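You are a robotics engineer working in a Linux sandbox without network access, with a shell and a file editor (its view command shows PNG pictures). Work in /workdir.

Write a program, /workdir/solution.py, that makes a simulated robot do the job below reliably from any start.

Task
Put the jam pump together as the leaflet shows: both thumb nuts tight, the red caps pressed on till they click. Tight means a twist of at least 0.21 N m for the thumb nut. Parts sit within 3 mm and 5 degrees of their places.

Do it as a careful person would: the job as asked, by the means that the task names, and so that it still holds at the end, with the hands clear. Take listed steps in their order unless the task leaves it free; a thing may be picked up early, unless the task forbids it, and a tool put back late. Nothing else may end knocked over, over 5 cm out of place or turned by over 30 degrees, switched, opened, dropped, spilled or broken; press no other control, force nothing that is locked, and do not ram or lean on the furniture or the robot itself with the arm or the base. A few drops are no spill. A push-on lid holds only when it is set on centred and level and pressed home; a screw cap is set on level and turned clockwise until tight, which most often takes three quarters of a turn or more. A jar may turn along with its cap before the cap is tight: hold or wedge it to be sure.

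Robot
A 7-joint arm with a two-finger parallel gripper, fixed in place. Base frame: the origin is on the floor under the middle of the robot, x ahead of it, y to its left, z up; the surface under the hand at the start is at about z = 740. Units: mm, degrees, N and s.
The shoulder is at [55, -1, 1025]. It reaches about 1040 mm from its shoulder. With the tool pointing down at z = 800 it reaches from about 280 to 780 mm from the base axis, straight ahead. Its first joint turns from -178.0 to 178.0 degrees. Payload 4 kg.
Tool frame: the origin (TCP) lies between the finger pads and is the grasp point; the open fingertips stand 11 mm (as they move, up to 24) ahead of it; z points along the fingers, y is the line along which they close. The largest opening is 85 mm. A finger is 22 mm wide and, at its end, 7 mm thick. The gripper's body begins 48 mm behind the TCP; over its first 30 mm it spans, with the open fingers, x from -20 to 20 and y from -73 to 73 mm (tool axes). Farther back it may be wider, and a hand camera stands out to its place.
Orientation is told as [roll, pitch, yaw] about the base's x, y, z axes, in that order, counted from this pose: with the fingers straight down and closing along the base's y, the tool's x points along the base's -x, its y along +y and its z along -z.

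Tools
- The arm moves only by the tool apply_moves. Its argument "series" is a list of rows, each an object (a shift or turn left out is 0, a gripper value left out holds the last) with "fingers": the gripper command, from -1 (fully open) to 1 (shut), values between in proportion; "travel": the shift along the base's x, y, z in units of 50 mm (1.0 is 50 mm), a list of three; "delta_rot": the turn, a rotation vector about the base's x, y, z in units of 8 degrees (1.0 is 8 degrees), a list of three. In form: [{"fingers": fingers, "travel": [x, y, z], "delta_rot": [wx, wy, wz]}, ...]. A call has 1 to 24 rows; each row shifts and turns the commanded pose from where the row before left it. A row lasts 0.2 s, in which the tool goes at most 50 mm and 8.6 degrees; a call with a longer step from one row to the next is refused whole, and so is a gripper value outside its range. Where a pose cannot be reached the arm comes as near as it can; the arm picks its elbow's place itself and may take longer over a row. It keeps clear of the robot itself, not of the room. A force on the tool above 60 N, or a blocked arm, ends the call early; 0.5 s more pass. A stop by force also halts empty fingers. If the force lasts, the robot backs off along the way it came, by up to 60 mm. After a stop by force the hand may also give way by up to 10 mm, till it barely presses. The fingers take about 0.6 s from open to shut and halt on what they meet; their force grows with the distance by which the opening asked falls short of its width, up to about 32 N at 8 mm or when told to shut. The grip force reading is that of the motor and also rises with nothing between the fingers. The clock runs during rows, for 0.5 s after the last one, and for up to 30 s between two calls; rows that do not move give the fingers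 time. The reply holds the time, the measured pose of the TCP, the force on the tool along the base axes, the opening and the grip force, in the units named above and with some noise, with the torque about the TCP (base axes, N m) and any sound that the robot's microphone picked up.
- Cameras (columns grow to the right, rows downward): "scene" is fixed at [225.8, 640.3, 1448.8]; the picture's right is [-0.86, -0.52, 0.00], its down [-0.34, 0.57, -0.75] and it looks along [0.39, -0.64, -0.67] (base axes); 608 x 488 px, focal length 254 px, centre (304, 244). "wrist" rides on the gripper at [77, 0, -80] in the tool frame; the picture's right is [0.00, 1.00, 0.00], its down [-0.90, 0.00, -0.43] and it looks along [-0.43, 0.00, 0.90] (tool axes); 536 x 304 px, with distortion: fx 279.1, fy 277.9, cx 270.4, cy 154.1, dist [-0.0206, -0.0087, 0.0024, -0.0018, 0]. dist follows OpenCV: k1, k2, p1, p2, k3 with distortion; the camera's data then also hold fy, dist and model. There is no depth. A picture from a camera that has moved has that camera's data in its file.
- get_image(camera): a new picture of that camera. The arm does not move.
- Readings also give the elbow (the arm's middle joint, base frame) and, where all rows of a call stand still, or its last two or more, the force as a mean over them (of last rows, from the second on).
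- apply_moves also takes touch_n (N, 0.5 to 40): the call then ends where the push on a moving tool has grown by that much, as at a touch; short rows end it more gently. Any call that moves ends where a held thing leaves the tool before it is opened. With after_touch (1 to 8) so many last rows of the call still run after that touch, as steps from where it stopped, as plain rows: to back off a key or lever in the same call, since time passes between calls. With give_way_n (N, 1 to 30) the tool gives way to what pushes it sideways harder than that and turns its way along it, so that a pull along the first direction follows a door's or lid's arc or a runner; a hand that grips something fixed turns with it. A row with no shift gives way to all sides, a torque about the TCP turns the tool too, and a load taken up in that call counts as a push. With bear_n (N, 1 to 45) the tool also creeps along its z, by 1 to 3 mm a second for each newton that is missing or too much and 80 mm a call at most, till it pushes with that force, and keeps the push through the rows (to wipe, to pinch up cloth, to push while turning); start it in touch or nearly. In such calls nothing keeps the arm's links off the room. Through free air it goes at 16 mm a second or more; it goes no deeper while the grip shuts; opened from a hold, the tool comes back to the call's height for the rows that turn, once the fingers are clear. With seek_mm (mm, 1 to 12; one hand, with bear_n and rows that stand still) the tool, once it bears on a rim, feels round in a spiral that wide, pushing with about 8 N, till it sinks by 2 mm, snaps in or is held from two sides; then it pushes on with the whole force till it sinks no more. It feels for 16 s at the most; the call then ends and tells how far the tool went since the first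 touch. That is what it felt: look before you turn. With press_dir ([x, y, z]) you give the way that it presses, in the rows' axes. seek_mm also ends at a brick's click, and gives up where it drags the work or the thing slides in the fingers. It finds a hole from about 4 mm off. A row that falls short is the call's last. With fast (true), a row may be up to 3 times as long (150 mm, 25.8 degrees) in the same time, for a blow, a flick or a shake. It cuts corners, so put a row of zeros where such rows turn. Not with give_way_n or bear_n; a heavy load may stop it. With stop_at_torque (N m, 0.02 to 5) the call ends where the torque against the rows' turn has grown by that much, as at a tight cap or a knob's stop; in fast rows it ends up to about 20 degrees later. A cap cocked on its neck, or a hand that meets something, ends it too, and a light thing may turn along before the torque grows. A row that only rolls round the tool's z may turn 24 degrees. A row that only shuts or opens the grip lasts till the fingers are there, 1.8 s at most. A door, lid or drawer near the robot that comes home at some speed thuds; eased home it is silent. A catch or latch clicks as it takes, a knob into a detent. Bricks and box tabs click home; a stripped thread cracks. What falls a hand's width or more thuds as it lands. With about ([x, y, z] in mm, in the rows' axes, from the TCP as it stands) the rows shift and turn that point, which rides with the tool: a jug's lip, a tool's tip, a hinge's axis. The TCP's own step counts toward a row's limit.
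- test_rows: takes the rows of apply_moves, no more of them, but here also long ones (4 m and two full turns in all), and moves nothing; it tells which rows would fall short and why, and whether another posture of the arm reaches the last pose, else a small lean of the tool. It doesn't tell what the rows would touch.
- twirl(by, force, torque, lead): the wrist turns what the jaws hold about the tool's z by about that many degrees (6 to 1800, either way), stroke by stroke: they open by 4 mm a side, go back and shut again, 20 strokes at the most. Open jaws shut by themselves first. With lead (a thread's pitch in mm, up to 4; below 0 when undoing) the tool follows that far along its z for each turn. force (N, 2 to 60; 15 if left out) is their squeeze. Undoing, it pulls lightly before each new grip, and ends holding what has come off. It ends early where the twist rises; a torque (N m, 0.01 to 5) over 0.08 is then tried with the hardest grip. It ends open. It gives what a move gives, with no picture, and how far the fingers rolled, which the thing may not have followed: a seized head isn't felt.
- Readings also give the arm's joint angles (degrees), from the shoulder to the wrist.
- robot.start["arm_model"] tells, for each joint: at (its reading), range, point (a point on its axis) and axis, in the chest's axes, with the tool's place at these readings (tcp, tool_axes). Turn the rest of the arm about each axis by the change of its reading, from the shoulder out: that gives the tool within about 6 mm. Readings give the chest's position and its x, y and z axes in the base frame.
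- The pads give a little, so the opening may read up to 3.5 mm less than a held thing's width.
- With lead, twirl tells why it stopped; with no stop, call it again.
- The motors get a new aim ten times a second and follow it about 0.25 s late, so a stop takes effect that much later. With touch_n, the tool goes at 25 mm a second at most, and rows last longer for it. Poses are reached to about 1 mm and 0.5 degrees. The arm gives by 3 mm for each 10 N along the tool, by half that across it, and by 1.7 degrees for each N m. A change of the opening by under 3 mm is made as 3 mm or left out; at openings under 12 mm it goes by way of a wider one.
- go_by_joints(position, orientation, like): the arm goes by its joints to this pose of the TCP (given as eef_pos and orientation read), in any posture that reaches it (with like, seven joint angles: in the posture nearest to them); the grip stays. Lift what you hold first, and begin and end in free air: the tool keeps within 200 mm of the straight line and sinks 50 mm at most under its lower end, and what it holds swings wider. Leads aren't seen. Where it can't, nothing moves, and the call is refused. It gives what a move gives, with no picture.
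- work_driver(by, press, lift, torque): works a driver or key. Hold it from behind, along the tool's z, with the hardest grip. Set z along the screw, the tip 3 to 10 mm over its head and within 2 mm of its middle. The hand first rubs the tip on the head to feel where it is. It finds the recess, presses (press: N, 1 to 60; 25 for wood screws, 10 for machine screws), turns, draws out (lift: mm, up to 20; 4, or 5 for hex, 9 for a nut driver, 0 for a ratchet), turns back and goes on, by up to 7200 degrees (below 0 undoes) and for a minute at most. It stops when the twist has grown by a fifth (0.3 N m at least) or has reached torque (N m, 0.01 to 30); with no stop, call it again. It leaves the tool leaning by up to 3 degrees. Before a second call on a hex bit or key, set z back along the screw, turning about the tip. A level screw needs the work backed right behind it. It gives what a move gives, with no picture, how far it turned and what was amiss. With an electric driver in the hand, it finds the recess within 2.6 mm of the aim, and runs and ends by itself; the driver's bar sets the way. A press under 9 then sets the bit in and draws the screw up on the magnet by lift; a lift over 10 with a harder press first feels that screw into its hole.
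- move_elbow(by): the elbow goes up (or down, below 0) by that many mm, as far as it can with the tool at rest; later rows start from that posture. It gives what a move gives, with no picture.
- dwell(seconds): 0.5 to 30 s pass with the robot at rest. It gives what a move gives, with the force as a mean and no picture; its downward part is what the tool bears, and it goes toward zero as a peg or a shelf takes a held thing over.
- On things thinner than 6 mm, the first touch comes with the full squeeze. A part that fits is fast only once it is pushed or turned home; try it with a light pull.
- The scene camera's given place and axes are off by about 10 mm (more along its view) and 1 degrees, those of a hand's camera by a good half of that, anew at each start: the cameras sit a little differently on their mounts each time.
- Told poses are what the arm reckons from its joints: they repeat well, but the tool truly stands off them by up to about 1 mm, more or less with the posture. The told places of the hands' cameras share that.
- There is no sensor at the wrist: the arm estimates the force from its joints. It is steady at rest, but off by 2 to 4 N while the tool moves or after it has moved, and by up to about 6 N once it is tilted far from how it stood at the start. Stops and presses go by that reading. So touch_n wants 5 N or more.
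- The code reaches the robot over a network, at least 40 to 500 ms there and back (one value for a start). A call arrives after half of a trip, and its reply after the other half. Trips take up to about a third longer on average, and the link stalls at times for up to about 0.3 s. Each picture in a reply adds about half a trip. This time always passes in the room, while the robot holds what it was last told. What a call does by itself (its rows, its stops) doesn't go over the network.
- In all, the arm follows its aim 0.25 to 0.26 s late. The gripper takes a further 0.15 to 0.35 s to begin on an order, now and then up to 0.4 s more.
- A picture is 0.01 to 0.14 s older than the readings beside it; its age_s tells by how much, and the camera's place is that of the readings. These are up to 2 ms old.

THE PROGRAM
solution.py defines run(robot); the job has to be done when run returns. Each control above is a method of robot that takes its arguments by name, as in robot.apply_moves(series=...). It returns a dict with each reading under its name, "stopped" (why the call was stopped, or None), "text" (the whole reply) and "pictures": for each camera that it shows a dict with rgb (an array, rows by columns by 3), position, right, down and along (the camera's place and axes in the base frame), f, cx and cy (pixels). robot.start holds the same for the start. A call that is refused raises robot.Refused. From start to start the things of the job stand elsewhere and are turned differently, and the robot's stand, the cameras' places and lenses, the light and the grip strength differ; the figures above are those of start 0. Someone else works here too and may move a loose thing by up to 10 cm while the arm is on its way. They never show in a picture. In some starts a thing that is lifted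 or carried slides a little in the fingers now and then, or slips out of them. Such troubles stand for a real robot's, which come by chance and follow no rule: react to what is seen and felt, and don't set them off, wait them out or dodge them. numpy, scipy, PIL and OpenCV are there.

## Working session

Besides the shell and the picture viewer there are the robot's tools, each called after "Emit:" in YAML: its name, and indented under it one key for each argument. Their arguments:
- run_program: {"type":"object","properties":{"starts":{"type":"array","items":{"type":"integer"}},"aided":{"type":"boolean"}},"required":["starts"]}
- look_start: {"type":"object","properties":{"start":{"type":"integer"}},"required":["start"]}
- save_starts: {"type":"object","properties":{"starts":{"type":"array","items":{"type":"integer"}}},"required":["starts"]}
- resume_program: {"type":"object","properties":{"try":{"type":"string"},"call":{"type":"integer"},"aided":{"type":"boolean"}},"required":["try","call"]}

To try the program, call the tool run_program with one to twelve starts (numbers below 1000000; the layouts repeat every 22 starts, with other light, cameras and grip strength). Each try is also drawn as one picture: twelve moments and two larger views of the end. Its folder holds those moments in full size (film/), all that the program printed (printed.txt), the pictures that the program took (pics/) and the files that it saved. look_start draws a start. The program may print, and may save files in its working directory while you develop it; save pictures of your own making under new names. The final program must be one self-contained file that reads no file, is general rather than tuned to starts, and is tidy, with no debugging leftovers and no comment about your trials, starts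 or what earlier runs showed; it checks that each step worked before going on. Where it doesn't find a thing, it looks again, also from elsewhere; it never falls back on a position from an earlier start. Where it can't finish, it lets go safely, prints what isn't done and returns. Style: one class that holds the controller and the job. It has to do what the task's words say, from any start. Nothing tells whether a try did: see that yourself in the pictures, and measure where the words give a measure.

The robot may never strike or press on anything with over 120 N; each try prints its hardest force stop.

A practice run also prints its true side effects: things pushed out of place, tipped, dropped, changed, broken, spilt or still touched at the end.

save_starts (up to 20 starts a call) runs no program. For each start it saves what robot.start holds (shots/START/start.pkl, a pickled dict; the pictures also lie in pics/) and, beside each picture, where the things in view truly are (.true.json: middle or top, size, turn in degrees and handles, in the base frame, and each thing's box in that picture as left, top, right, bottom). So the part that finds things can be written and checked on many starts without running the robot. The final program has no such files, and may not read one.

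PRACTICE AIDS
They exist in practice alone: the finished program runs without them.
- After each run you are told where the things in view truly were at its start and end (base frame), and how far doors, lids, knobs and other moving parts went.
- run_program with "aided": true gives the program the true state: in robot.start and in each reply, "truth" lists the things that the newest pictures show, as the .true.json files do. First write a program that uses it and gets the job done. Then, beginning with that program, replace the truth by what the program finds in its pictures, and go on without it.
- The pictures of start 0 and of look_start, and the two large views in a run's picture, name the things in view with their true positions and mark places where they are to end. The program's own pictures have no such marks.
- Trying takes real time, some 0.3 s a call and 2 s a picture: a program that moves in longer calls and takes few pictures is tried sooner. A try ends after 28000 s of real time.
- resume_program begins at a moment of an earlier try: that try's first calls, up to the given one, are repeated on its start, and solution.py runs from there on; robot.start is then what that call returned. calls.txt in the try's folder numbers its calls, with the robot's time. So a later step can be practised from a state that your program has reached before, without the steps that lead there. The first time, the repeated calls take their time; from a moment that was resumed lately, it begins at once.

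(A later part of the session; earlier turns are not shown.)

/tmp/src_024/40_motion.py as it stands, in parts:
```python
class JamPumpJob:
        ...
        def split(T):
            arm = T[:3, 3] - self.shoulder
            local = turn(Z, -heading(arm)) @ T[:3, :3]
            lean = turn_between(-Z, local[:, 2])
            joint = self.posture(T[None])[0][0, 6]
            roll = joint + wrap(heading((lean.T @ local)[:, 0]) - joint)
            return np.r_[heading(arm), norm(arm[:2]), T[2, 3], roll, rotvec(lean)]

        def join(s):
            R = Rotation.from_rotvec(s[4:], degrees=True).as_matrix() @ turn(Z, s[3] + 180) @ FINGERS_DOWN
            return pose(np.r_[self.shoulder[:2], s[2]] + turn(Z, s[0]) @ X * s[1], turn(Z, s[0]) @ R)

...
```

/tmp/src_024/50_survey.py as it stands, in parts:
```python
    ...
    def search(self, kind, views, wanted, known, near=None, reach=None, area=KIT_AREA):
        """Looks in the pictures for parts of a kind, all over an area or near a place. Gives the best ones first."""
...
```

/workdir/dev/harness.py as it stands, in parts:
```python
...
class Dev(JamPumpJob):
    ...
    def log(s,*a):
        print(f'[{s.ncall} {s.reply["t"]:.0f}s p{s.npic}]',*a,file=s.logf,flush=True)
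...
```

```bash
cd /workdir && cat > dev/tq.py <<'EOF'
import re,sys
for run in sys.argv[1:]:
    prev=None; out=[]
    for l in open(f'/workdir/runs/{run}/log.txt'):
        m=re.search(r' T \[(.*?)\] gap ([\d.]+) ([\d.]+) q3 \S+ q7 (\S+)',l)
        if 'SCREW' in l: out.append('|'+l.split()[4]+l.split()[5][0]+'|')
        if not m: continue
        T=float(m[1].split(',')[2]); q=float(m[4])
        if 'stop_at_torque' in l: out.append(f"{prev[1]-q:.0f}{'S' if 'stopped' in l else ''}({prev[0]*100:.0f}>{T*100:.0f})"); F=m[3]
        prev=T,q
    print(run,F,' '.join(out)[:1900],'\n')
EOF
python3 dev/tq.py 026_start138 026_start139 026_start136 026_start154 026_start151; grep -l twirl runs/*/log.txt runs/*/calls.txt 2>/dev/null | head
```

```text
026_start138 27.0 222(11>19) 213(17>-10) 149S(4>24) 55(8>26) 208(-1>11) 207(21>-3) 210(1>15) 211(14>18) 12(14>20) |1930F| 213(5>6) 189(11>5) 192(15>3) 195(-1>9) 188(5>10) 192(15>9) 193(17>21) |1872F| 111(1>23) |150F| 241(28>23) |270F| 115S(7>23) 52(20>3) 47(24>35) |270F| 148S(21>25) 2S(14>-6) 2S(-9>8) |270T| 113S(11>22) 34S(17>1) 12S(-4>-6) |270T| 200(21>36) |270F| 8S(-3>1) 9S(11>0) 51(14>12) 6S(-5>7) 8S(-7>0) 10S(-3>8) |270T| 2S(27>17) 2S(9>16) 2S(-1>7) |270T| 4S(1>5) 2S(9>11) 2S(13>17) |150T| 224(31>-13) |270F| 27S(1>4) 2S(8>16) 3S(14>-14) |270T| 229(21>-3) |270F| 3S(16>7) 2S(7>13) 52(17>29) 1S(5>8) 2S(20>26) 4S(-3>3) |270T| 224(25>3) |270F| 2S(1>18) 4S(6>29) 3S(18>29) |270T| 35S(10>14) 9S(-13>16) 52(6>19) 99(24>15) |270F| 7S(1>11) 52(7>6) 24S(4>25) 10S(4>-8) 16S(9>15) |150T| 121S(12>-2) 31S(8>10) 3S(-9>6) |270T| 10S(9>15) 38S(8>4) 56(15>20) 30S(16>20) 10S(-4>14) 56(15>11) 14S(-10>7) 56(6>17) |270F| 5S(10>14) 3S(24>10) 3S(-15>-5) |270T| 192(19>15) |270F| 4S(0>-5) 31S(7>8) 3S(11>12) |270T| 35S(0>16) 11S(3>10) 51(11>4) 92(2>0)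 |270F| 240(13>-13) |270F| 25S(6>7) 51(20>4) 10S(-1>12) 14S(15>0) 10S(-14>5) |150T| 64S(-3>-9) 5S(6>-3) 3S(-23>20) |270T| 197(12>28) |270F| 235(12>-7) |270F| 241(1>15) |270F| 7S(8>8) 5S(1>7) 5S(-7>9) |270T| 243(17>17) |270F| 7S(-2>8) 6S(-13>15) 53(0>6) 33S(-8>2) 6S(-1>8) 6S(-1>8) |270T| 118(21>0) |150F| 237(27>21) |270F| 16S(0>-7) 6S(-7>4) 6S(-18>15) |270T| 16S(18>0) 18S(8>2) 14S(-2>15) |270T| 61S(17>5) 52(17>5) 6S(-10>12) 6S(-14>16) 53(5>7) 24S(-3>0) 6S(-7>8) 37S(11>7) |270T| 

026_start139 32.9 222(13>1) 201(4>3) 201(7>4) 202(-8>5) 205(5>3) 202(-16>3) 202(7>6) |1901F| 218(21>8) 196(4>7) 195(3>-4) 195(-2>2) 194(3>0) 197(-4>10) 194(-13>14) |1901F| 109(-11>-1) |150F| 238(2>9) |270F| 128S(5>0) 24S(0>4) 51(5>31) 20S(8>1) 1S(6>-5) 3S(-1>-5) |270T| 14S(5>-22) 55(-2>34) 119(6>16) |270F| 234(17>34) |270F| 129S(8>-6) 25S(5>5) 52(21>34) 24(7>27) |270F| 3S(9>4) 26S(2>-1) 54(-4>29) 108(13>-12) |270F| 232(26>41) |270F| 4S(10>-3) 51(-2>31) 2S(-3>5) 2S(-11>1) 34S(-13>-17) |150T| 206(17>31) |270F| 238(5>19) |270F| 0S(3>3) 52(18>39) 2S(-2>6) 2S(13>-6) 52(-2>22) 86(5>-15) |270F| 2S(14>-9) 5S(-21>2) 4S(-9>-4) |270T| 1S(16>-4) 2S(0>6) 2S(-4>0) |270T| 1S(-10>3) 53(2>25) 3S(5>-8) 2S(-7>10) 3S(-4>1) |270T| 

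026_start136 20.7 212(2>-4) 190(6>9) 187(12>13) 187(1>-5) 187(1>4) 188(11>6) 185(1>3) |1930F| 212(-3>6) 180(14>-1) 184(12>11) 183(4>4) 183(2>-2) 182(2>-3) 181(0>11) |1930F| 100(9>-10) |150F| 232(4>4) |270F| 94S(-6>4) 6S(-9>-3) 3S(-16>-25) |270T| 24S(4>-3) 5S(-11>6) 7S(-5>2) |270T| 5S(3>-12) 11S(4>-3) 12S(-7>10) |270T| 

026_start154 21.6 208(1>8) 193(6>3) 193(7>13) 190(8>-4) 190(12>14) 190(10>12) 191(9>6) |1872F| 223(-1>3) 201(11>15) 200(13>8) 198(13>4) 198(2>9) 198(5>0) 198(-3>6) |1901F| 107(20>9) |150F| 240(11>25) |270F| 134S(15>-8) 8S(9>-3) 8S(3>0) |270T| 9S(7>-19) 16S(12>3) 53(16>33) 36S(13>13) 18S(9>18) 17S(13>11) |270T| 63S(18>26) 8S(6>1) 8S(0>5) |270T| 

026_start151 43.2 219(-2>3) 195(4>-4) 192(-14>-3) 193(-2>-1) 189(0>-9) 192(-4>-7) 193(-6>5) |1872F| 230(-4>-3) 208(-12>-2) 212(-9>-6) 210(-12>-13) 209(-2>3) 213(-9>-11) 210(2>-14) |1901F| 106(5>-6) |150F| 244(4>-16) |270F| 212S(-1>-46) 6S(-2>-19) 9S(-18>-24) |270T| 8S(6>-43) 4S(4>-15) 3S(1>-41) |270T| 8S(-23>-17) 7S(-5>-23) 6S(-26>0) |270T| 

runs/010_start5/log.txt
runs/012_start27/log.txt
runs/013_start3/log.txt
runs/013_start5/log.txt
runs/013_start7/log.txt
runs/014_start0/log.txt
runs/014_start10/log.txt
runs/014_start18/log.txt
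runs/014_start2/log.txt
runs/010_start5/calls.txt
```

```bash
cd /workdir && cat > dev/tq2.py <<'EOF'
import re,sys,glob,numpy as np
for d in sorted(glob.glob('/workdir/runs/'+sys.argv[1])):
    pend=None; free=[]; out=[]; n=0; stops=[]; hit=False
    for l in open(d+'/log.txt'):
        m=re.search(r' T \[(.*?)\] gap ([\d.]+) ([\d.]+) q3 \S+ q7 (\S+)',l)
        if 'SCREW' in l: n+=1
        if not m: continue
        T=float(m[1].split(',')[2])
        if pend: (stops if pend[1] else free if n<3 else out).append(round(100*(pend[0]-T))); pend=None
        if 'stop_at_torque' in l: pend=(T,'stopped' in l); F=m[3]
    if free: print(d[-3:],F,f'free {np.mean(free):.0f}±{np.std(free):.0f} max {max(free)} | nostop',*out[:24],'| stops',*stops[:14])
EOF
python3 dev/tq2.py '02[2356]_*' | sort -k2,2n
```

```text
121 20.1 free 4±7 max 17 | nostop 14 8 24 | stops -14 -18 -22 -30 -6 -12 1 -2 -8 -9 -10 -9 0 -7
136 20.7 free 1±4 max 9 | nostop -1 | stops -3 -2 -19 -10 9 -2 -1 -5 -3
131 21.1 free 1±4 max 11 | nostop -2 10 18 32 21 | stops 4 -2 -7 -7 14 3 -1 -1 -13 9 -6 4 -2 -12
154 21.6 free 2±7 max 9 | nostop 8 15 | stops -16 6 1 -21 -2 -2 -2 -1 -3 1 -1
133 23.1 free 1±5 max 11 | nostop -2 8 1 | stops 0 -3 6 -23 -11 -21 0 -7 0 -5 -3 -2 0 4
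127 23.5 free 4±9 max 26 | nostop -5 | stops -18 -14 -13 5 9 0 -2 -13 10
114 24.5 free -0±3 max 5 | nostop 0 4 | stops 1 3 4 -1 5 1 -7 -1 6
102 24.6 free 0±6 max 10 | nostop -8 11 14 | stops 2 1 -2 7 -10 1 2 -19 1 4 -2
124 24.9 free -1±3 max 6 | nostop 4 15 13 14 | stops -23 -3 -4 -17 2 -7 6 -2 2 -7 2 5 1 2
137 25.0 free 3±9 max 20 | nostop 2 18 28 -3 | stops -13 -8 -10 -14 -6 0 -17 -5 -36 -19 -26 -20 -5 -4
122 25.2 free 4±7 max 18 | nostop 8 15 | stops -19 -23 -3 -25 -20 -4 -19 -1 1 6 -29
155 26.2 free 2±6 max 11 | nostop 6 14 | stops -19 -20 2 -1 3 -2 -2 2 6 3 4
141 26.8 free -1±4 max 9 | nostop 0 34 19 | stops -28 -5 3 -10 -1 -2 0 0 -7 1 -4 -10 -2 -3
138 27.0 free -1±4 max 6 | nostop 11 -6 21 18 -6 -2 3 19 -1 8 2 6 13 0 11 10 10 -5 -10 4 12 -3 5 10 | stops -1 -11 2 4 1 2 6 -6 2 3 7 5 2 7
120 27.1 free 3±7 max 19 | nostop 8 3 -8 16 20 11 | stops -2 10 -1 1 -19 -10 10 5 1 15 3 10 5 3
126 28.1 free -1±4 max 10 | nostop 6 | stops -17 -10 -25 4 9 0 -1 13 -15
101 29.5 free -1±7 max 17 | nostop 12 | stops -23 -23 -5 3 -19 3 -14 1 -6
105 30.3 free -2±5 max 9 | nostop 9 23 21 35 | stops -5 -14 1 -3 -3 -1 1 -2 -32 -4 9 -5
125 30.9 free 1±5 max 13 | nostop 0 14 | stops -29 4 1 -18 -21 -1 -6 -8 -5 -4
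106 31.0 free -4±6 max 8 | nostop 9 | stops -10 -8 -3 -4 -4 -2 1 1 7
109 31.8 free -1±4 max 5 | nostop -1 21 36 14 27 35 24 | stops 7 -1 -4 3 -7 3 -15 -19 -16 -21 -30 -25 -2 5
117 32.6 free -0±4 max 10 | nostop -10 23 38 37 34 40 37 31 38 5 48 31 29 43 28 3 40 9 26 | stops -10 4 7 -2 3 12 -1 12 -4 1 6 2 -8 7
132 32.8 free -3±4 max 6 | nostop 0 -2 | stops -25 -2 4 -6 -10 1 -1 -3 -8
134 32.8 free -0±5 max 9 | nostop -13 | stops -23 -13 5 -2 0 0 -10 1 -6
139 32.9 free -1±6 max 8 | nostop 0 39 40 16 34 34 28 28 -9 39 26 26 25 31 27 -3 23 | stops 2 11 2 -2 -3 -26 0 11 -6 -3 0 6 3 -10
103 34.4 free -1±5 max 10 | nostop 2 | stops -14 1 10 -15 -3 -26 6 -3 -1
110 34.5 free 0±2 max 3 | nostop | stops
123 34.8 free 1±6 max 10 | nostop 1 | stops -27 -14 11 -24 0 -2 1 -4 -7
115 35.1 free -2±4 max 4 | nostop -1 18 10 0 4 0 | stops -15 -8 -2 0 -11 -18 -2 -7 -9 -4 -3 -3 4 -3
104 35.8 free 2±8 max 24 | nostop -3 | stops 0 -3 -1 6 -19 -20 -14 -11 6 -6
108 35.8 free 3±10 max 22 | nostop 14 -3 | stops -17 -40 -26 3 23 3 1 3 -2 -2
143 35.8 free -1±4 max 7 | nostop -3 35 37 | stops -27 2 0 -9 -2 -6 1 -4 1 -13 1 9 0
107 36.0 free -1±5 max 10 | nostop 4 16 14 21 19 14 7 2 | stops -7 3 4 -13 -9 2 -10 0 6 7 7 0 5 -6
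116 36.4 free 1±5 max 14 | nostop 7 | stops -3 -4 -13 -22 -21 -32 1 5 -9 0 1
140 37.1 free -2±6 max 6 | nostop -2 -2 39 5 12 8 42 | stops -21 0 -8 10 -2 1 -14 -5 2 -13 0 9 2 6
111 38.3 free 1±6 max 12 | nostop 2 15 | stops -29 -24 -26 -23 -16 1 -4 -16 -13 -17 4 0 -3 -24
150 38.9 free -1±6 max 11 | nostop 13 60 | stops -24 -18 -12 -14 -12 -1 -2 -2 -36 -17 -13
128 39.7 free -4±4 max 2 | nostop 11 42 47 38 | stops -33 -3 6 -14 -2 -3 2 -14 -7 6 7 7 -18 2
135 39.7 free 1±13 max 18 | nostop 7 | stops -34 -24 -12 -8 -7 11 -3 3 0
129 39.8 free 3±8 max 22 | nostop 3 29 -3 | stops -25 -25 -19 1 1 -3 4 19 -39 0 -15 -1 2
142 40.4 free 0±6 max 14 | nostop 18 | stops -6 -17 -5 -21 -2 -14 -4 -20 -6 -3
130 40.6 free 1±4 max 15 | nostop -1 41 | stops -1 5 -2 1 10 -2 -1 2 4 8
100 41.1 free -1±4 max 5 | nostop 9 | stops -2 -5 -7 4 -6 -8 -2 1 -6
118 42.5 free -2±2 max 4 | nostop 13 | stops -26 -35 -22 -23 8 -5 -2 3 -13
151 43.2 free 1±5 max 10 | nostop -3 | stops -50 -17 -3 -30 -4 -35 -12 -3 -2
119 44.7 free 1±5 max 9 | nostop -12 | stops -25 -33 -28 -20 -30 -17 -29 5 -20
112 45.0 free 0±10 max 19 | nostop -5 | stops -45 -23 -45 -30 -13 -28 -7 -12 -22
```

```bash
cd /workdir && wc -l src/*.py && cat src/00_head.py src/10_geom.py src/20_hand.py
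```

```text
   89 src/00_head.py
  183 src/10_geom.py
   98 src/20_hand.py
  385 src/30_image.py
  290 src/40_motion.py
  276 src/50_survey.py
  238 src/60_handle.py
  237 src/70_job.py
 1796 total
"""Puts the jam pump together in the order of its leaflet.

The hand camera is calibrated on the kit itself. Every thing is a small solid model whose edges are
fitted to the pictures; grasps and paths are planned against these models. Units: mm, degrees, N.
"""
from collections import namedtuple
from functools import cache
from itertools import product
from types import SimpleNamespace

import cv2
import numpy as np
from numpy.linalg import inv, norm
from scipy.spatial import KDTree
from scipy.spatial.transform import Rotation

X, Y, Z = np.eye(3)
RING = np.array([(np.cos(a), np.sin(a), 0) for a in np.arange(12) * np.pi / 6])
FINGERS_DOWN = np.diag([-1.0, 1.0, -1.0])
WIDEST = 85.0
TIME_LIMIT = 6000

# A shape is a list of prisms along its z; hy is None for a round one; holes are (x, y, radius).
Prism = namedtuple("Prism", "x y z0 z1 hx hy holes")
RIM, FAR_RIM, MOUTH, FAR_MOUTH, FLANK = range(5)
EDGE_WEIGHTS = np.array([1.0, 0.7, 1.4, 0.3, 0.7])


def box(length, width, z0, z1, x=0.0, y=0.0, holes=()):
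    return Prism(x, y, z0, z1, length / 2, width / 2, tuple((at, 0.0, d / 2) for at, d in holes))


def rod(diameter, z0, z1, x=0.0, y=0.0, bore=0.0):
    return Prism(x, y, z0, z1, diameter / 2, None, ((x, y, bore / 2),) if bore else ())


PORTS, STUDS, CUPS = (-50, 0, 50), (-98, 98), (-60, 0, 60)
CUP_ROW, BOARD = 66, 6
THREAD, PITCH, TIGHT = 7.5, 1.25, 0.21
SHAPES = {
    "body": [box(268, 80, 0, BOARD), box(228, 56, BOARD, 46, holes=[(x, 12.5) for x in PORTS])]
            + [rod(7.8, 46, 140, x) for x in STUDS] + [rod(11, BOARD, 9, x, y) for x in (-124, 124) for y in (-31, 31)]
            + [box(d, 12, 24 - d / 2, 24 + d / 2, x, y) for x in PORTS for d, y in ((14, -34), (9.5, -45))],
    "rack": [box(176, 200, 0, BOARD)] + [rod(38, BOARD, 21.5, x, CUP_ROW, 29.8) for x in CUPS]
            + [rod(21, BOARD, 24, x, -68, 12.2) for x in CUPS] + [rod(25, BOARD, 23, x, -2) for x in CUPS],
    "mat": [box(150, 200, 0, BOARD)],
    "rest": [box(10, 160, 0, 14, x) for x in (-75, 75)] + [box(140, 24, 0, 4)],
    "shut pads": [box(22, 11.4, -13.2, 20.8)],
    "leaflet": [box(421, 298, -2, 0, y=149)],
    "leaflet stand": [box(423, 298, -140, 0, y=149)],
    "next station": [box(400, 300, 0, 300, -680, 270), box(400, 90, 0, 55, -650, 95), box(320, 380, 0, 1, -680, -50)],
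    "wall": [box(100, 1100, 0, 900, 585, -50)],
    "seat plate": [box(227.7, 51.7, 0, 10, holes=[(x, 37.5) for x in PORTS] + [(x, 9.5) for x in STUDS])],
    "clamp plate": [box(228, 48, 0, 10, holes=[(x, 13.5) for x in PORTS] + [(x, 9.4) for x in STUDS])],
    "yoke bar": [box(128, 24, 0, 12, holes=[(x, 9.4) for x in PORTS])],
    "check valve": [rod(10.4, 0, 15.8), rod(22.4, 15.8, 27.7)],
    "cylinder": [rod(35.5, 0, 69, bore=27.8)],
    "piston": [rod(26.2, 0, 17.6), rod(11.3, 19, 91), rod(7.3, 91, 111.8), rod(5.2, 111.8, 112.5), rod(26.2, 18, 19),
               rod(26.3, 7, 8.4), rod(26.3, 14.3, 15.7)],
    "thumb nut": [rod(17, 0, 7, bore=8.3), rod(29.4, 7, 20, bore=8.3)],
    "rod cap": [rod(17.9, 0.3, 16.1), rod(8.2, 0, 1), rod(17.9, 8.6, 9.2)],
}
# Bores that show dark: their radius and the heights at which they are open.
BORES = {"cylinder": (14, (0, 69)), "rod cap": (4.1, (0,))}
OFF_LIMITS = ("leaflet stand", "next station", "wall")
COLOURS = {"seat plate": "blue", "check valve": "orange", "thumb nut": "brass", "yoke bar": "black",
           "rod cap": "red", "rack": "green", "mat": "green", "rest": "green"}
# How well the pictures bear out the edges of a part that is seen clearly.
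CLEARLY = {"seat plate": 0.2, "check valve": 0.16, "cylinder": 0.13, "piston": 0.08, "clamp plate": 0.18,
           "thumb nut": 0.16, "yoke bar": 0.2, "rod cap": 0.16}
HUES = {"red": (-13, 17), "orange": (28, 24), "brass": (83, 27), "green": (168, 23), "blue": (220, 20)}

# One step of the leaflet: where along the body the parts go and how high they end, how far they slide in,
# how far above their places they may be let go, from how much higher still they sink home by themselves,
# the thing that shows where those places are, and how far above them the studs and rods get thicker.
Step = namedtuple("Step", "kind places z entry drops sinks guide ledges", defaults=[()])
STEPS = (Step("seat plate", (0,), 46, 94, (1, 3), 14, "body", (94, 80)),
         Step("check valve", PORTS, 30, 16, (7, 9, 10.5), 4, "body"),
         Step("cylinder", PORTS, 46, 12, (1,), 4.7, "seat plate"),
         Step("piston", PORTS, 58, 58, (1, 8), 20, "cylinder"),
         Step("clamp plate", (0,), 116, 55, (1,), 6.5, "body", (33, 24, 10)),
         Step("thumb nut", STUDS, 126, 14, (8,), 4, "body"),
         Step("yoke bar", (0,), 150, 21, (1,), 6, "clamp plate"),
         Step("rod cap", PORTS, 162, 9, (2,), 4, "yoke bar"))
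TASKS = [(step, x) for step in STEPS for x in step.places]
# Where the camera stands over the station (across, away) and how far the hand tilts to see all of it.
OVERVIEWS = ((280, 0, 27), (260, -210, 17), (0, -230, 15), (-260, -210, 17), (-280, 20, 27))
# Corners (across, away) of where the kit is laid out, and of the table over which a part can roll from there.
KIT_AREA, TABLE_AREA = ((-440, -425), (470, 250)), ((-520, -425), (545, 250))


# ---------------------------------------------------------------- geometry

def unit(v):
    v = np.asarray(v, float)
    return v / np.maximum(np.linalg.norm(v, axis=-1, keepdims=True), 1e-12)


def turn(axis, degrees):
    """Rotation matrix about an axis."""
    return Rotation.from_rotvec(unit(axis) * np.radians(degrees)).as_matrix()


def turn_between(a, b):
    """The smallest rotation that takes direction a to direction b."""
    axis = np.cross(a, b)
    if np.linalg.norm(axis) < 1e-9:
        axis = np.cross(a, X if abs(a[0]) < 0.9 else Y)
    return turn(axis, angle(a, b))


def rotvec(R):
    return Rotation.from_matrix(R).as_rotvec(degrees=True)


def angle(a, b):
    return np.degrees(np.arccos(np.clip((unit(a) * unit(b)).sum(-1), -1, 1)))


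def wrap(degrees):
    return (degrees + 180) % 360 - 180


def heading(v):
    return np.degrees(np.arctan2(v[..., 1], v[..., 0]))


def pose(p=(0, 0, 0), R=None):
    T = np.eye(4)
    T[:3, 3] = p
    if R is not None:
        T[:3, :3] = R
    return T


def shifted(T, by):
    return pose(T[:3, 3] + by, T[:3, :3])


def to_world(T, points):
    return np.asarray(points, float) @ T[:3, :3].T + T[:3, 3]


def to_local(T, points):
    return (np.asarray(points, float) - T[:3, 3]) @ T[:3, :3]


def nudged(T, twist):
    """T shifted by twist[:3] and turned about its own origin by twist[3:] (radians)."""
    return pose(T[:3, 3] + twist[:3], Rotation.from_rotvec(twist[3:]).as_matrix() @ T[:3, :3])


def twist_between(A, B):
    return np.r_[B[:3, 3] - A[:3, 3], np.radians(rotvec(B[:3, :3] @ A[:3, :3].T))]


def between(A, B, mm, degrees):
    """Poses on the straight way from A to B (B included) in steps of at most mm and degrees."""
    twist = twist_between(A, B)
    n = int(np.ceil(max(norm(twist[:3]) / mm, np.degrees(norm(twist[3:])) / degrees, 1e-6)))
    return [nudged(A, twist * (i + 1) / n) for i in range(n)]


def grid(radius, step):
    """Level shifts that fill a circle."""
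    ticks = np.arange(-int(radius / step), int(radius / step) + 1) * step
    return np.array([(x, y, 0.0) for x, y in product(ticks, ticks) if np.hypot(x, y) <= radius])


def bounding_radius(shape):
    return max(np.hypot(np.hypot(abs(p.x) + p.hx, abs(p.y) + (p.hy or 0)), max(-p.z0, p.z1)) for p in shape)


def distance_to(shape, q):
    """Signed distance from points q, given in the shape's frame, to the shape with its holes filled."""
    best = np.full(q.shape[:-1], np.inf)
    for p in shape:
        x, y = np.abs(q[..., 0] - p.x), np.abs(q[..., 1] - p.y)
        if p.hy is None:
            side = np.hypot(x, y) - p.hx
        else:
            x, y = x - p.hx, y - p.hy
            side = np.hypot(np.maximum(x, 0), np.maximum(y, 0)) + np.minimum(np.maximum(x, y), 0)
        end = np.maximum(p.z0 - q[..., 2], q[..., 2] - p.z1)
        outside = np.hypot(np.maximum(side, 0), np.maximum(end, 0))
        best = np.minimum(best, outside + np.minimum(np.maximum(side, end), 0))
    return best


def cast(shape, eye, rays):
    """Distance along unit rays from eye to the shape, all in the shape's frame; inf where they miss."""
    rays = np.where(np.abs(rays) < 1e-9, 1e-9, rays)
    flat = rays[:, 0] ** 2 + rays[:, 1] ** 2

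    def slab(axis, low, high):
        a, b = (low - eye[axis]) / rays[:, axis], (high - eye[axis]) / rays[:, axis]
        return np.minimum(a, b), np.maximum(a, b)

    def disc(x, y, r):
        dx, dy = eye[0] - x, eye[1] - y
        middle = -(dx * rays[:, 0] + dy * rays[:, 1]) / flat
        square = middle ** 2 - (dx * dx + dy * dy - r * r) / flat
        half = np.where(square > 0, np.sqrt(np.abs(square)), -1.0)
        return middle - half, middle + half

    best = np.full(len(rays), np.inf)
    for p in shape:
        spans = [slab(2, p.z0, p.z1)]
        if p.hy is None:
            spans.append(disc(p.x, p.y, p.hx))
        else:
            spans += [slab(0, p.x - p.hx, p.x + p.hx), slab(1, p.y - p.hy, p.y + p.hy)]
        enter, leave = np.max([s[0] for s in spans], 0), np.min([s[1] for s in spans], 0)
        for hole in p.holes:
            a, b = disc(*hole)
            enter = np.where((a < enter) & (enter < b), b, enter)
        best = np.where((enter < leave) & (enter > 0), np.minimum(best, enter), best)
    return best


def outline(shape, eye, step):
    """Points on the edges of a shape that face the eye, about step mm apart.

    Columns: point (0:3), tangent (3:6), way out of the material (6:9), kind of edge (9), prism (10).
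    """
    rows = []

    def add(points, tangents, outward, kind, index):
        block = np.empty((len(points), 11))
        block[:, 0:3], block[:, 3:6], block[:, 6:9], block[:, 9:] = points, tangents, outward, (kind, index)
        rows.append(block)

    def spread(half):
        n = max(2, int(2 * half / step))
        return ((np.arange(n) + 0.5) / n * 2 - 1) * half

    def circle(x, y, r):
        a = np.linspace(0, 2 * np.pi, max(12, int(2 * np.pi * r / step)), endpoint=False)
        out = np.c_[np.cos(a), np.sin(a), 0 * a]
        return out * r + (x, y, 0), out

    for index, p in enumerate(shape):
        centre = np.array([p.x, p.y, 0.0])
        if p.hy is None:
            contours = [(*circle(p.x, p.y, p.hx), RIM)]
            toward = (eye - centre) * (1, 1, 0)
            graze = np.degrees(np.arccos(min(1.0, p.hx / max(norm(toward), 1e-6))))
            grazing = [turn(Z, s * graze) @ unit(toward) for s in (1, -1)] if graze > 10 else []
            uprights = [(centre + out * p.hx, out) for out in grazing]
        else:
            contours = []
            for out, half, along in ((X, p.hx, p.hy), (-X, p.hx, p.hy), (Y, p.hy, p.hx), (-Y, p.hy, p.hx)):
                points = centre + out * half + spread(along)[:, None] * np.array([-out[1], out[0], 0])
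                contours.append((points, np.tile(out, (len(points), 1)), RIM))
            corners = [(centre + (sx * p.hx, sy * p.hy, 0), np.array([sx, sy, 0.0]))
                       for sx in (1, -1) for sy in (1, -1)]
            uprights = [(c, out) for c, out in corners if ((eye - c) * out).max() > 0]
        for hole in p.holes:
            points, out = circle(*hole)
            contours.append((points, -out, MOUTH))
        for points, out, kind in contours:
            tangents = np.c_[-out[:, 1], out[:, 0], out[:, 2]]
            wall_seen = ((eye - points) * out).sum(1) > 0
            for z, sign in ((p.z1, 1), (p.z0, -1)):
                if (eye[2] - z) * sign > 0:
                    add(points + z * Z, tangents, out, kind, index)
                else:
                    add(points[wall_seen] + z * Z, tangents[wall_seen], sign * Z, kind + 1, index)
        heights = ((p.z0 + p.z1) / 2 + spread((p.z1 - p.z0) / 2))[:, None] * Z
        for foot, out in uprights:
            add(foot + heights, Z, out, FLANK, index)
    return np.vstack(rows)


# ---------------------------------------------------------------- the hand

def fingertip(gap):
    """How far the fingertips stand ahead of the TCP at this opening; they swing on a link."""
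    return np.sqrt(57.5 ** 2 - (37 - (WIDEST - gap) / 2) ** 2) - 33.2


def hand_spheres(gap):
    """Spheres (x, y, z, radius) that fill fingers, gripper, camera and wrist, in the tool frame."""
    tip, pad = fingertip(gap), gap / 2
    finger = [(x, pad + 3.5, tip - 3.5 - z, 3.5) for x in (-7.5, -2.5, 2.5, 7.5) for z in range(0, 31, 6)]
    finger += [(x, pad + 8.5, tip - z, 5) for x in (-3, 3) for z in (11, 19, 27, 35)]
    finger += [(x, pad + y, tip - z, 9) for x in (-9, 0, 9) for y, z in ((8, 46), (20, 49))]
    for x, k in product((-9, 9), (0, 0.33, 0.67, 1)):
        finger.append((x, (1 - k) * (pad + 21) + k * 58, (1 - k) * (tip - 54) - k * (66 + gap / 4), 10))
        finger.append((x, (1 - k) * (pad + 6) + k * 13, (1 - k) * (tip - 50) - k * 80, 9))
    body = [(0, -15, -68, 20), (0, 15, -68, 20), (0, 0, -112, 40), (0, 0, -140, 42), (84, 0, -93, 21),
            (55, 0, -110, 11), (-44, 0, -97, 21), (-44, 0, -115, 21), (0, 0, -185, 72)]
    body += [(0, 0, z, 50) for z in (-230, -270, -310)]
    return np.array(finger + [(x, -y, z, r) for x, y, z, r in finger] + body, float)


def finger_shape(gap):
    """What the fingers hide from the hand camera, with a little to spare, in the tool frame."""
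    tip, pad = fingertip(gap), gap / 2
    return [prism for s in (1, -1) for prism in (
        box(24, 9.5, tip - 38, tip + 1.5, y=s * (pad + 3.5)), box(19, 9, tip - 38, tip - 2, y=s * (pad + 12)),
        box(40, 18, tip - 75, tip - 38, y=s * (pad + 7)), box(30, 20, tip - 75, tip - 41, y=s * (pad + 23)),
        box(30, 40, -90, tip - 52, y=s * (pad + 30)))]


@cache
def hull_of(kind):
    """Points on the surface of a kind of thing."""
    points = []
    for p in SHAPES[kind]:
        if p.hy is None:
            around = p.hx * RING[:, :2]
        else:
            around = product(np.linspace(-p.hx, p.hx, int(p.hx / 4.5) + 2), (-p.hy, 0, p.hy))
        levels = np.linspace(p.z0, p.z1, int((p.z1 - p.z0) / 14) + 2)
        points += [(p.x + x, p.y + y, z) for (x, y), z in product(around, levels)]
    return np.array(points)


def gripped(kind):
    """The prism by which a kind of part is held."""
    return SHAPES[kind][int(kind in ("check valve", "piston", "thumb nut"))]


def width_of(kind):
    return 2 * (gripped(kind).hy or gripped(kind).hx)


def spins_of(kind):
    """Turns about its own z that leave a part as it is."""
    return np.array([pose(R=turn(Z, a)) for a in range(0, 360, 180 if gripped(kind).hy else 15)])


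def symmetries_of(kind):
    spins, flip = spins_of(kind), pose(Z * gripped(kind).z1, turn(X, 180))
    return np.vstack([spins, flip @ spins]) if len(SHAPES[kind]) == 1 else spins


@cache
def grips_of(kind):
    """Ways to have a part between the pads: the tool's pose in the part's frame as it is held and as it is
    taken, the width that the fingers then span, and how poor a hold it is. A plate or bar that is hard to
    reach may be taken with a leaning hand, or askew, in which case it lines up with the pads as they shut.
    """
    p, width = gripped(kind), width_of(kind)
    tip, spheres, middle = fingertip(width), hand_spheres(width), Z * (p.z0 + p.z1) / 2
    face = np.array(list(product(np.arange(-p.hx, p.hx) if p.hy else [0], [0], np.linspace(p.z0, p.z1, 30))))
    askew = [(0, 0)]
    if p.hy:
        contacts = product([middle + X * x for x in (0, -20, 20, -45, 45)], [0], (-2, 0, 1.5, 3, 5, 8))
        askew += [(0, roll) for roll in (-9, -6, -3, 3, 6, 9)]
        askew += [(sign * skew, 0) for sign in (1, -1) for skew in (10, 20, 30, 40, 50) if skew * p.hx < 3300]
    elif p.z1 - p.z0 > 30:
        contacts = product([Z * z for z in np.arange(p.z1 - 6, p.z0, -11)], (0, -5, 5), (5, 12))
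    else:
        contacts = product([middle], (0, -3, 3, -6, 6, -9, 9), (-1, 1, 3, 5, 8))
    ways = []
    for (spot, across, depth), pitch in product(contacts, range(-170, 181, 10)):
        R = FINGERS_DOWN @ turn(Y, pitch)
        T = pose(spot - R @ (across, 0, tip - depth), R)
        on_pad = to_local(T, face)
        hold = np.minimum(11 - np.abs(on_pad[:, 0]), tip - on_pad[:, 2]).max()
        if hold > 3.5 and (distance_to(SHAPES[kind], to_world(T, spheres[:, :3])) - spheres[:, 3]).min() > -0.3:
            cost = 0.12 * (11 - hold) ** 2 + 0.1 * (12 - depth) + np.abs(spot - middle) @ (0.15, 0, 0.06)
            for skew, roll in askew[:1 if spot[0] else None]:
                held = pose(spot, turn(X, roll)) @ pose(-spot) @ T
                taken = pose(spot, turn(Z, skew)) @ pose(-spot) @ held
                span = (width + 24 * np.sin(np.radians(abs(skew)))) / np.cos(np.radians(skew)) + abs(roll) / 6
                ways.append((held, taken, span, cost + 0.4 * abs(roll) + 0.2 * abs(skew) + 4 * bool(skew)))
    return [np.array(column) for column in zip(*ways)]
```

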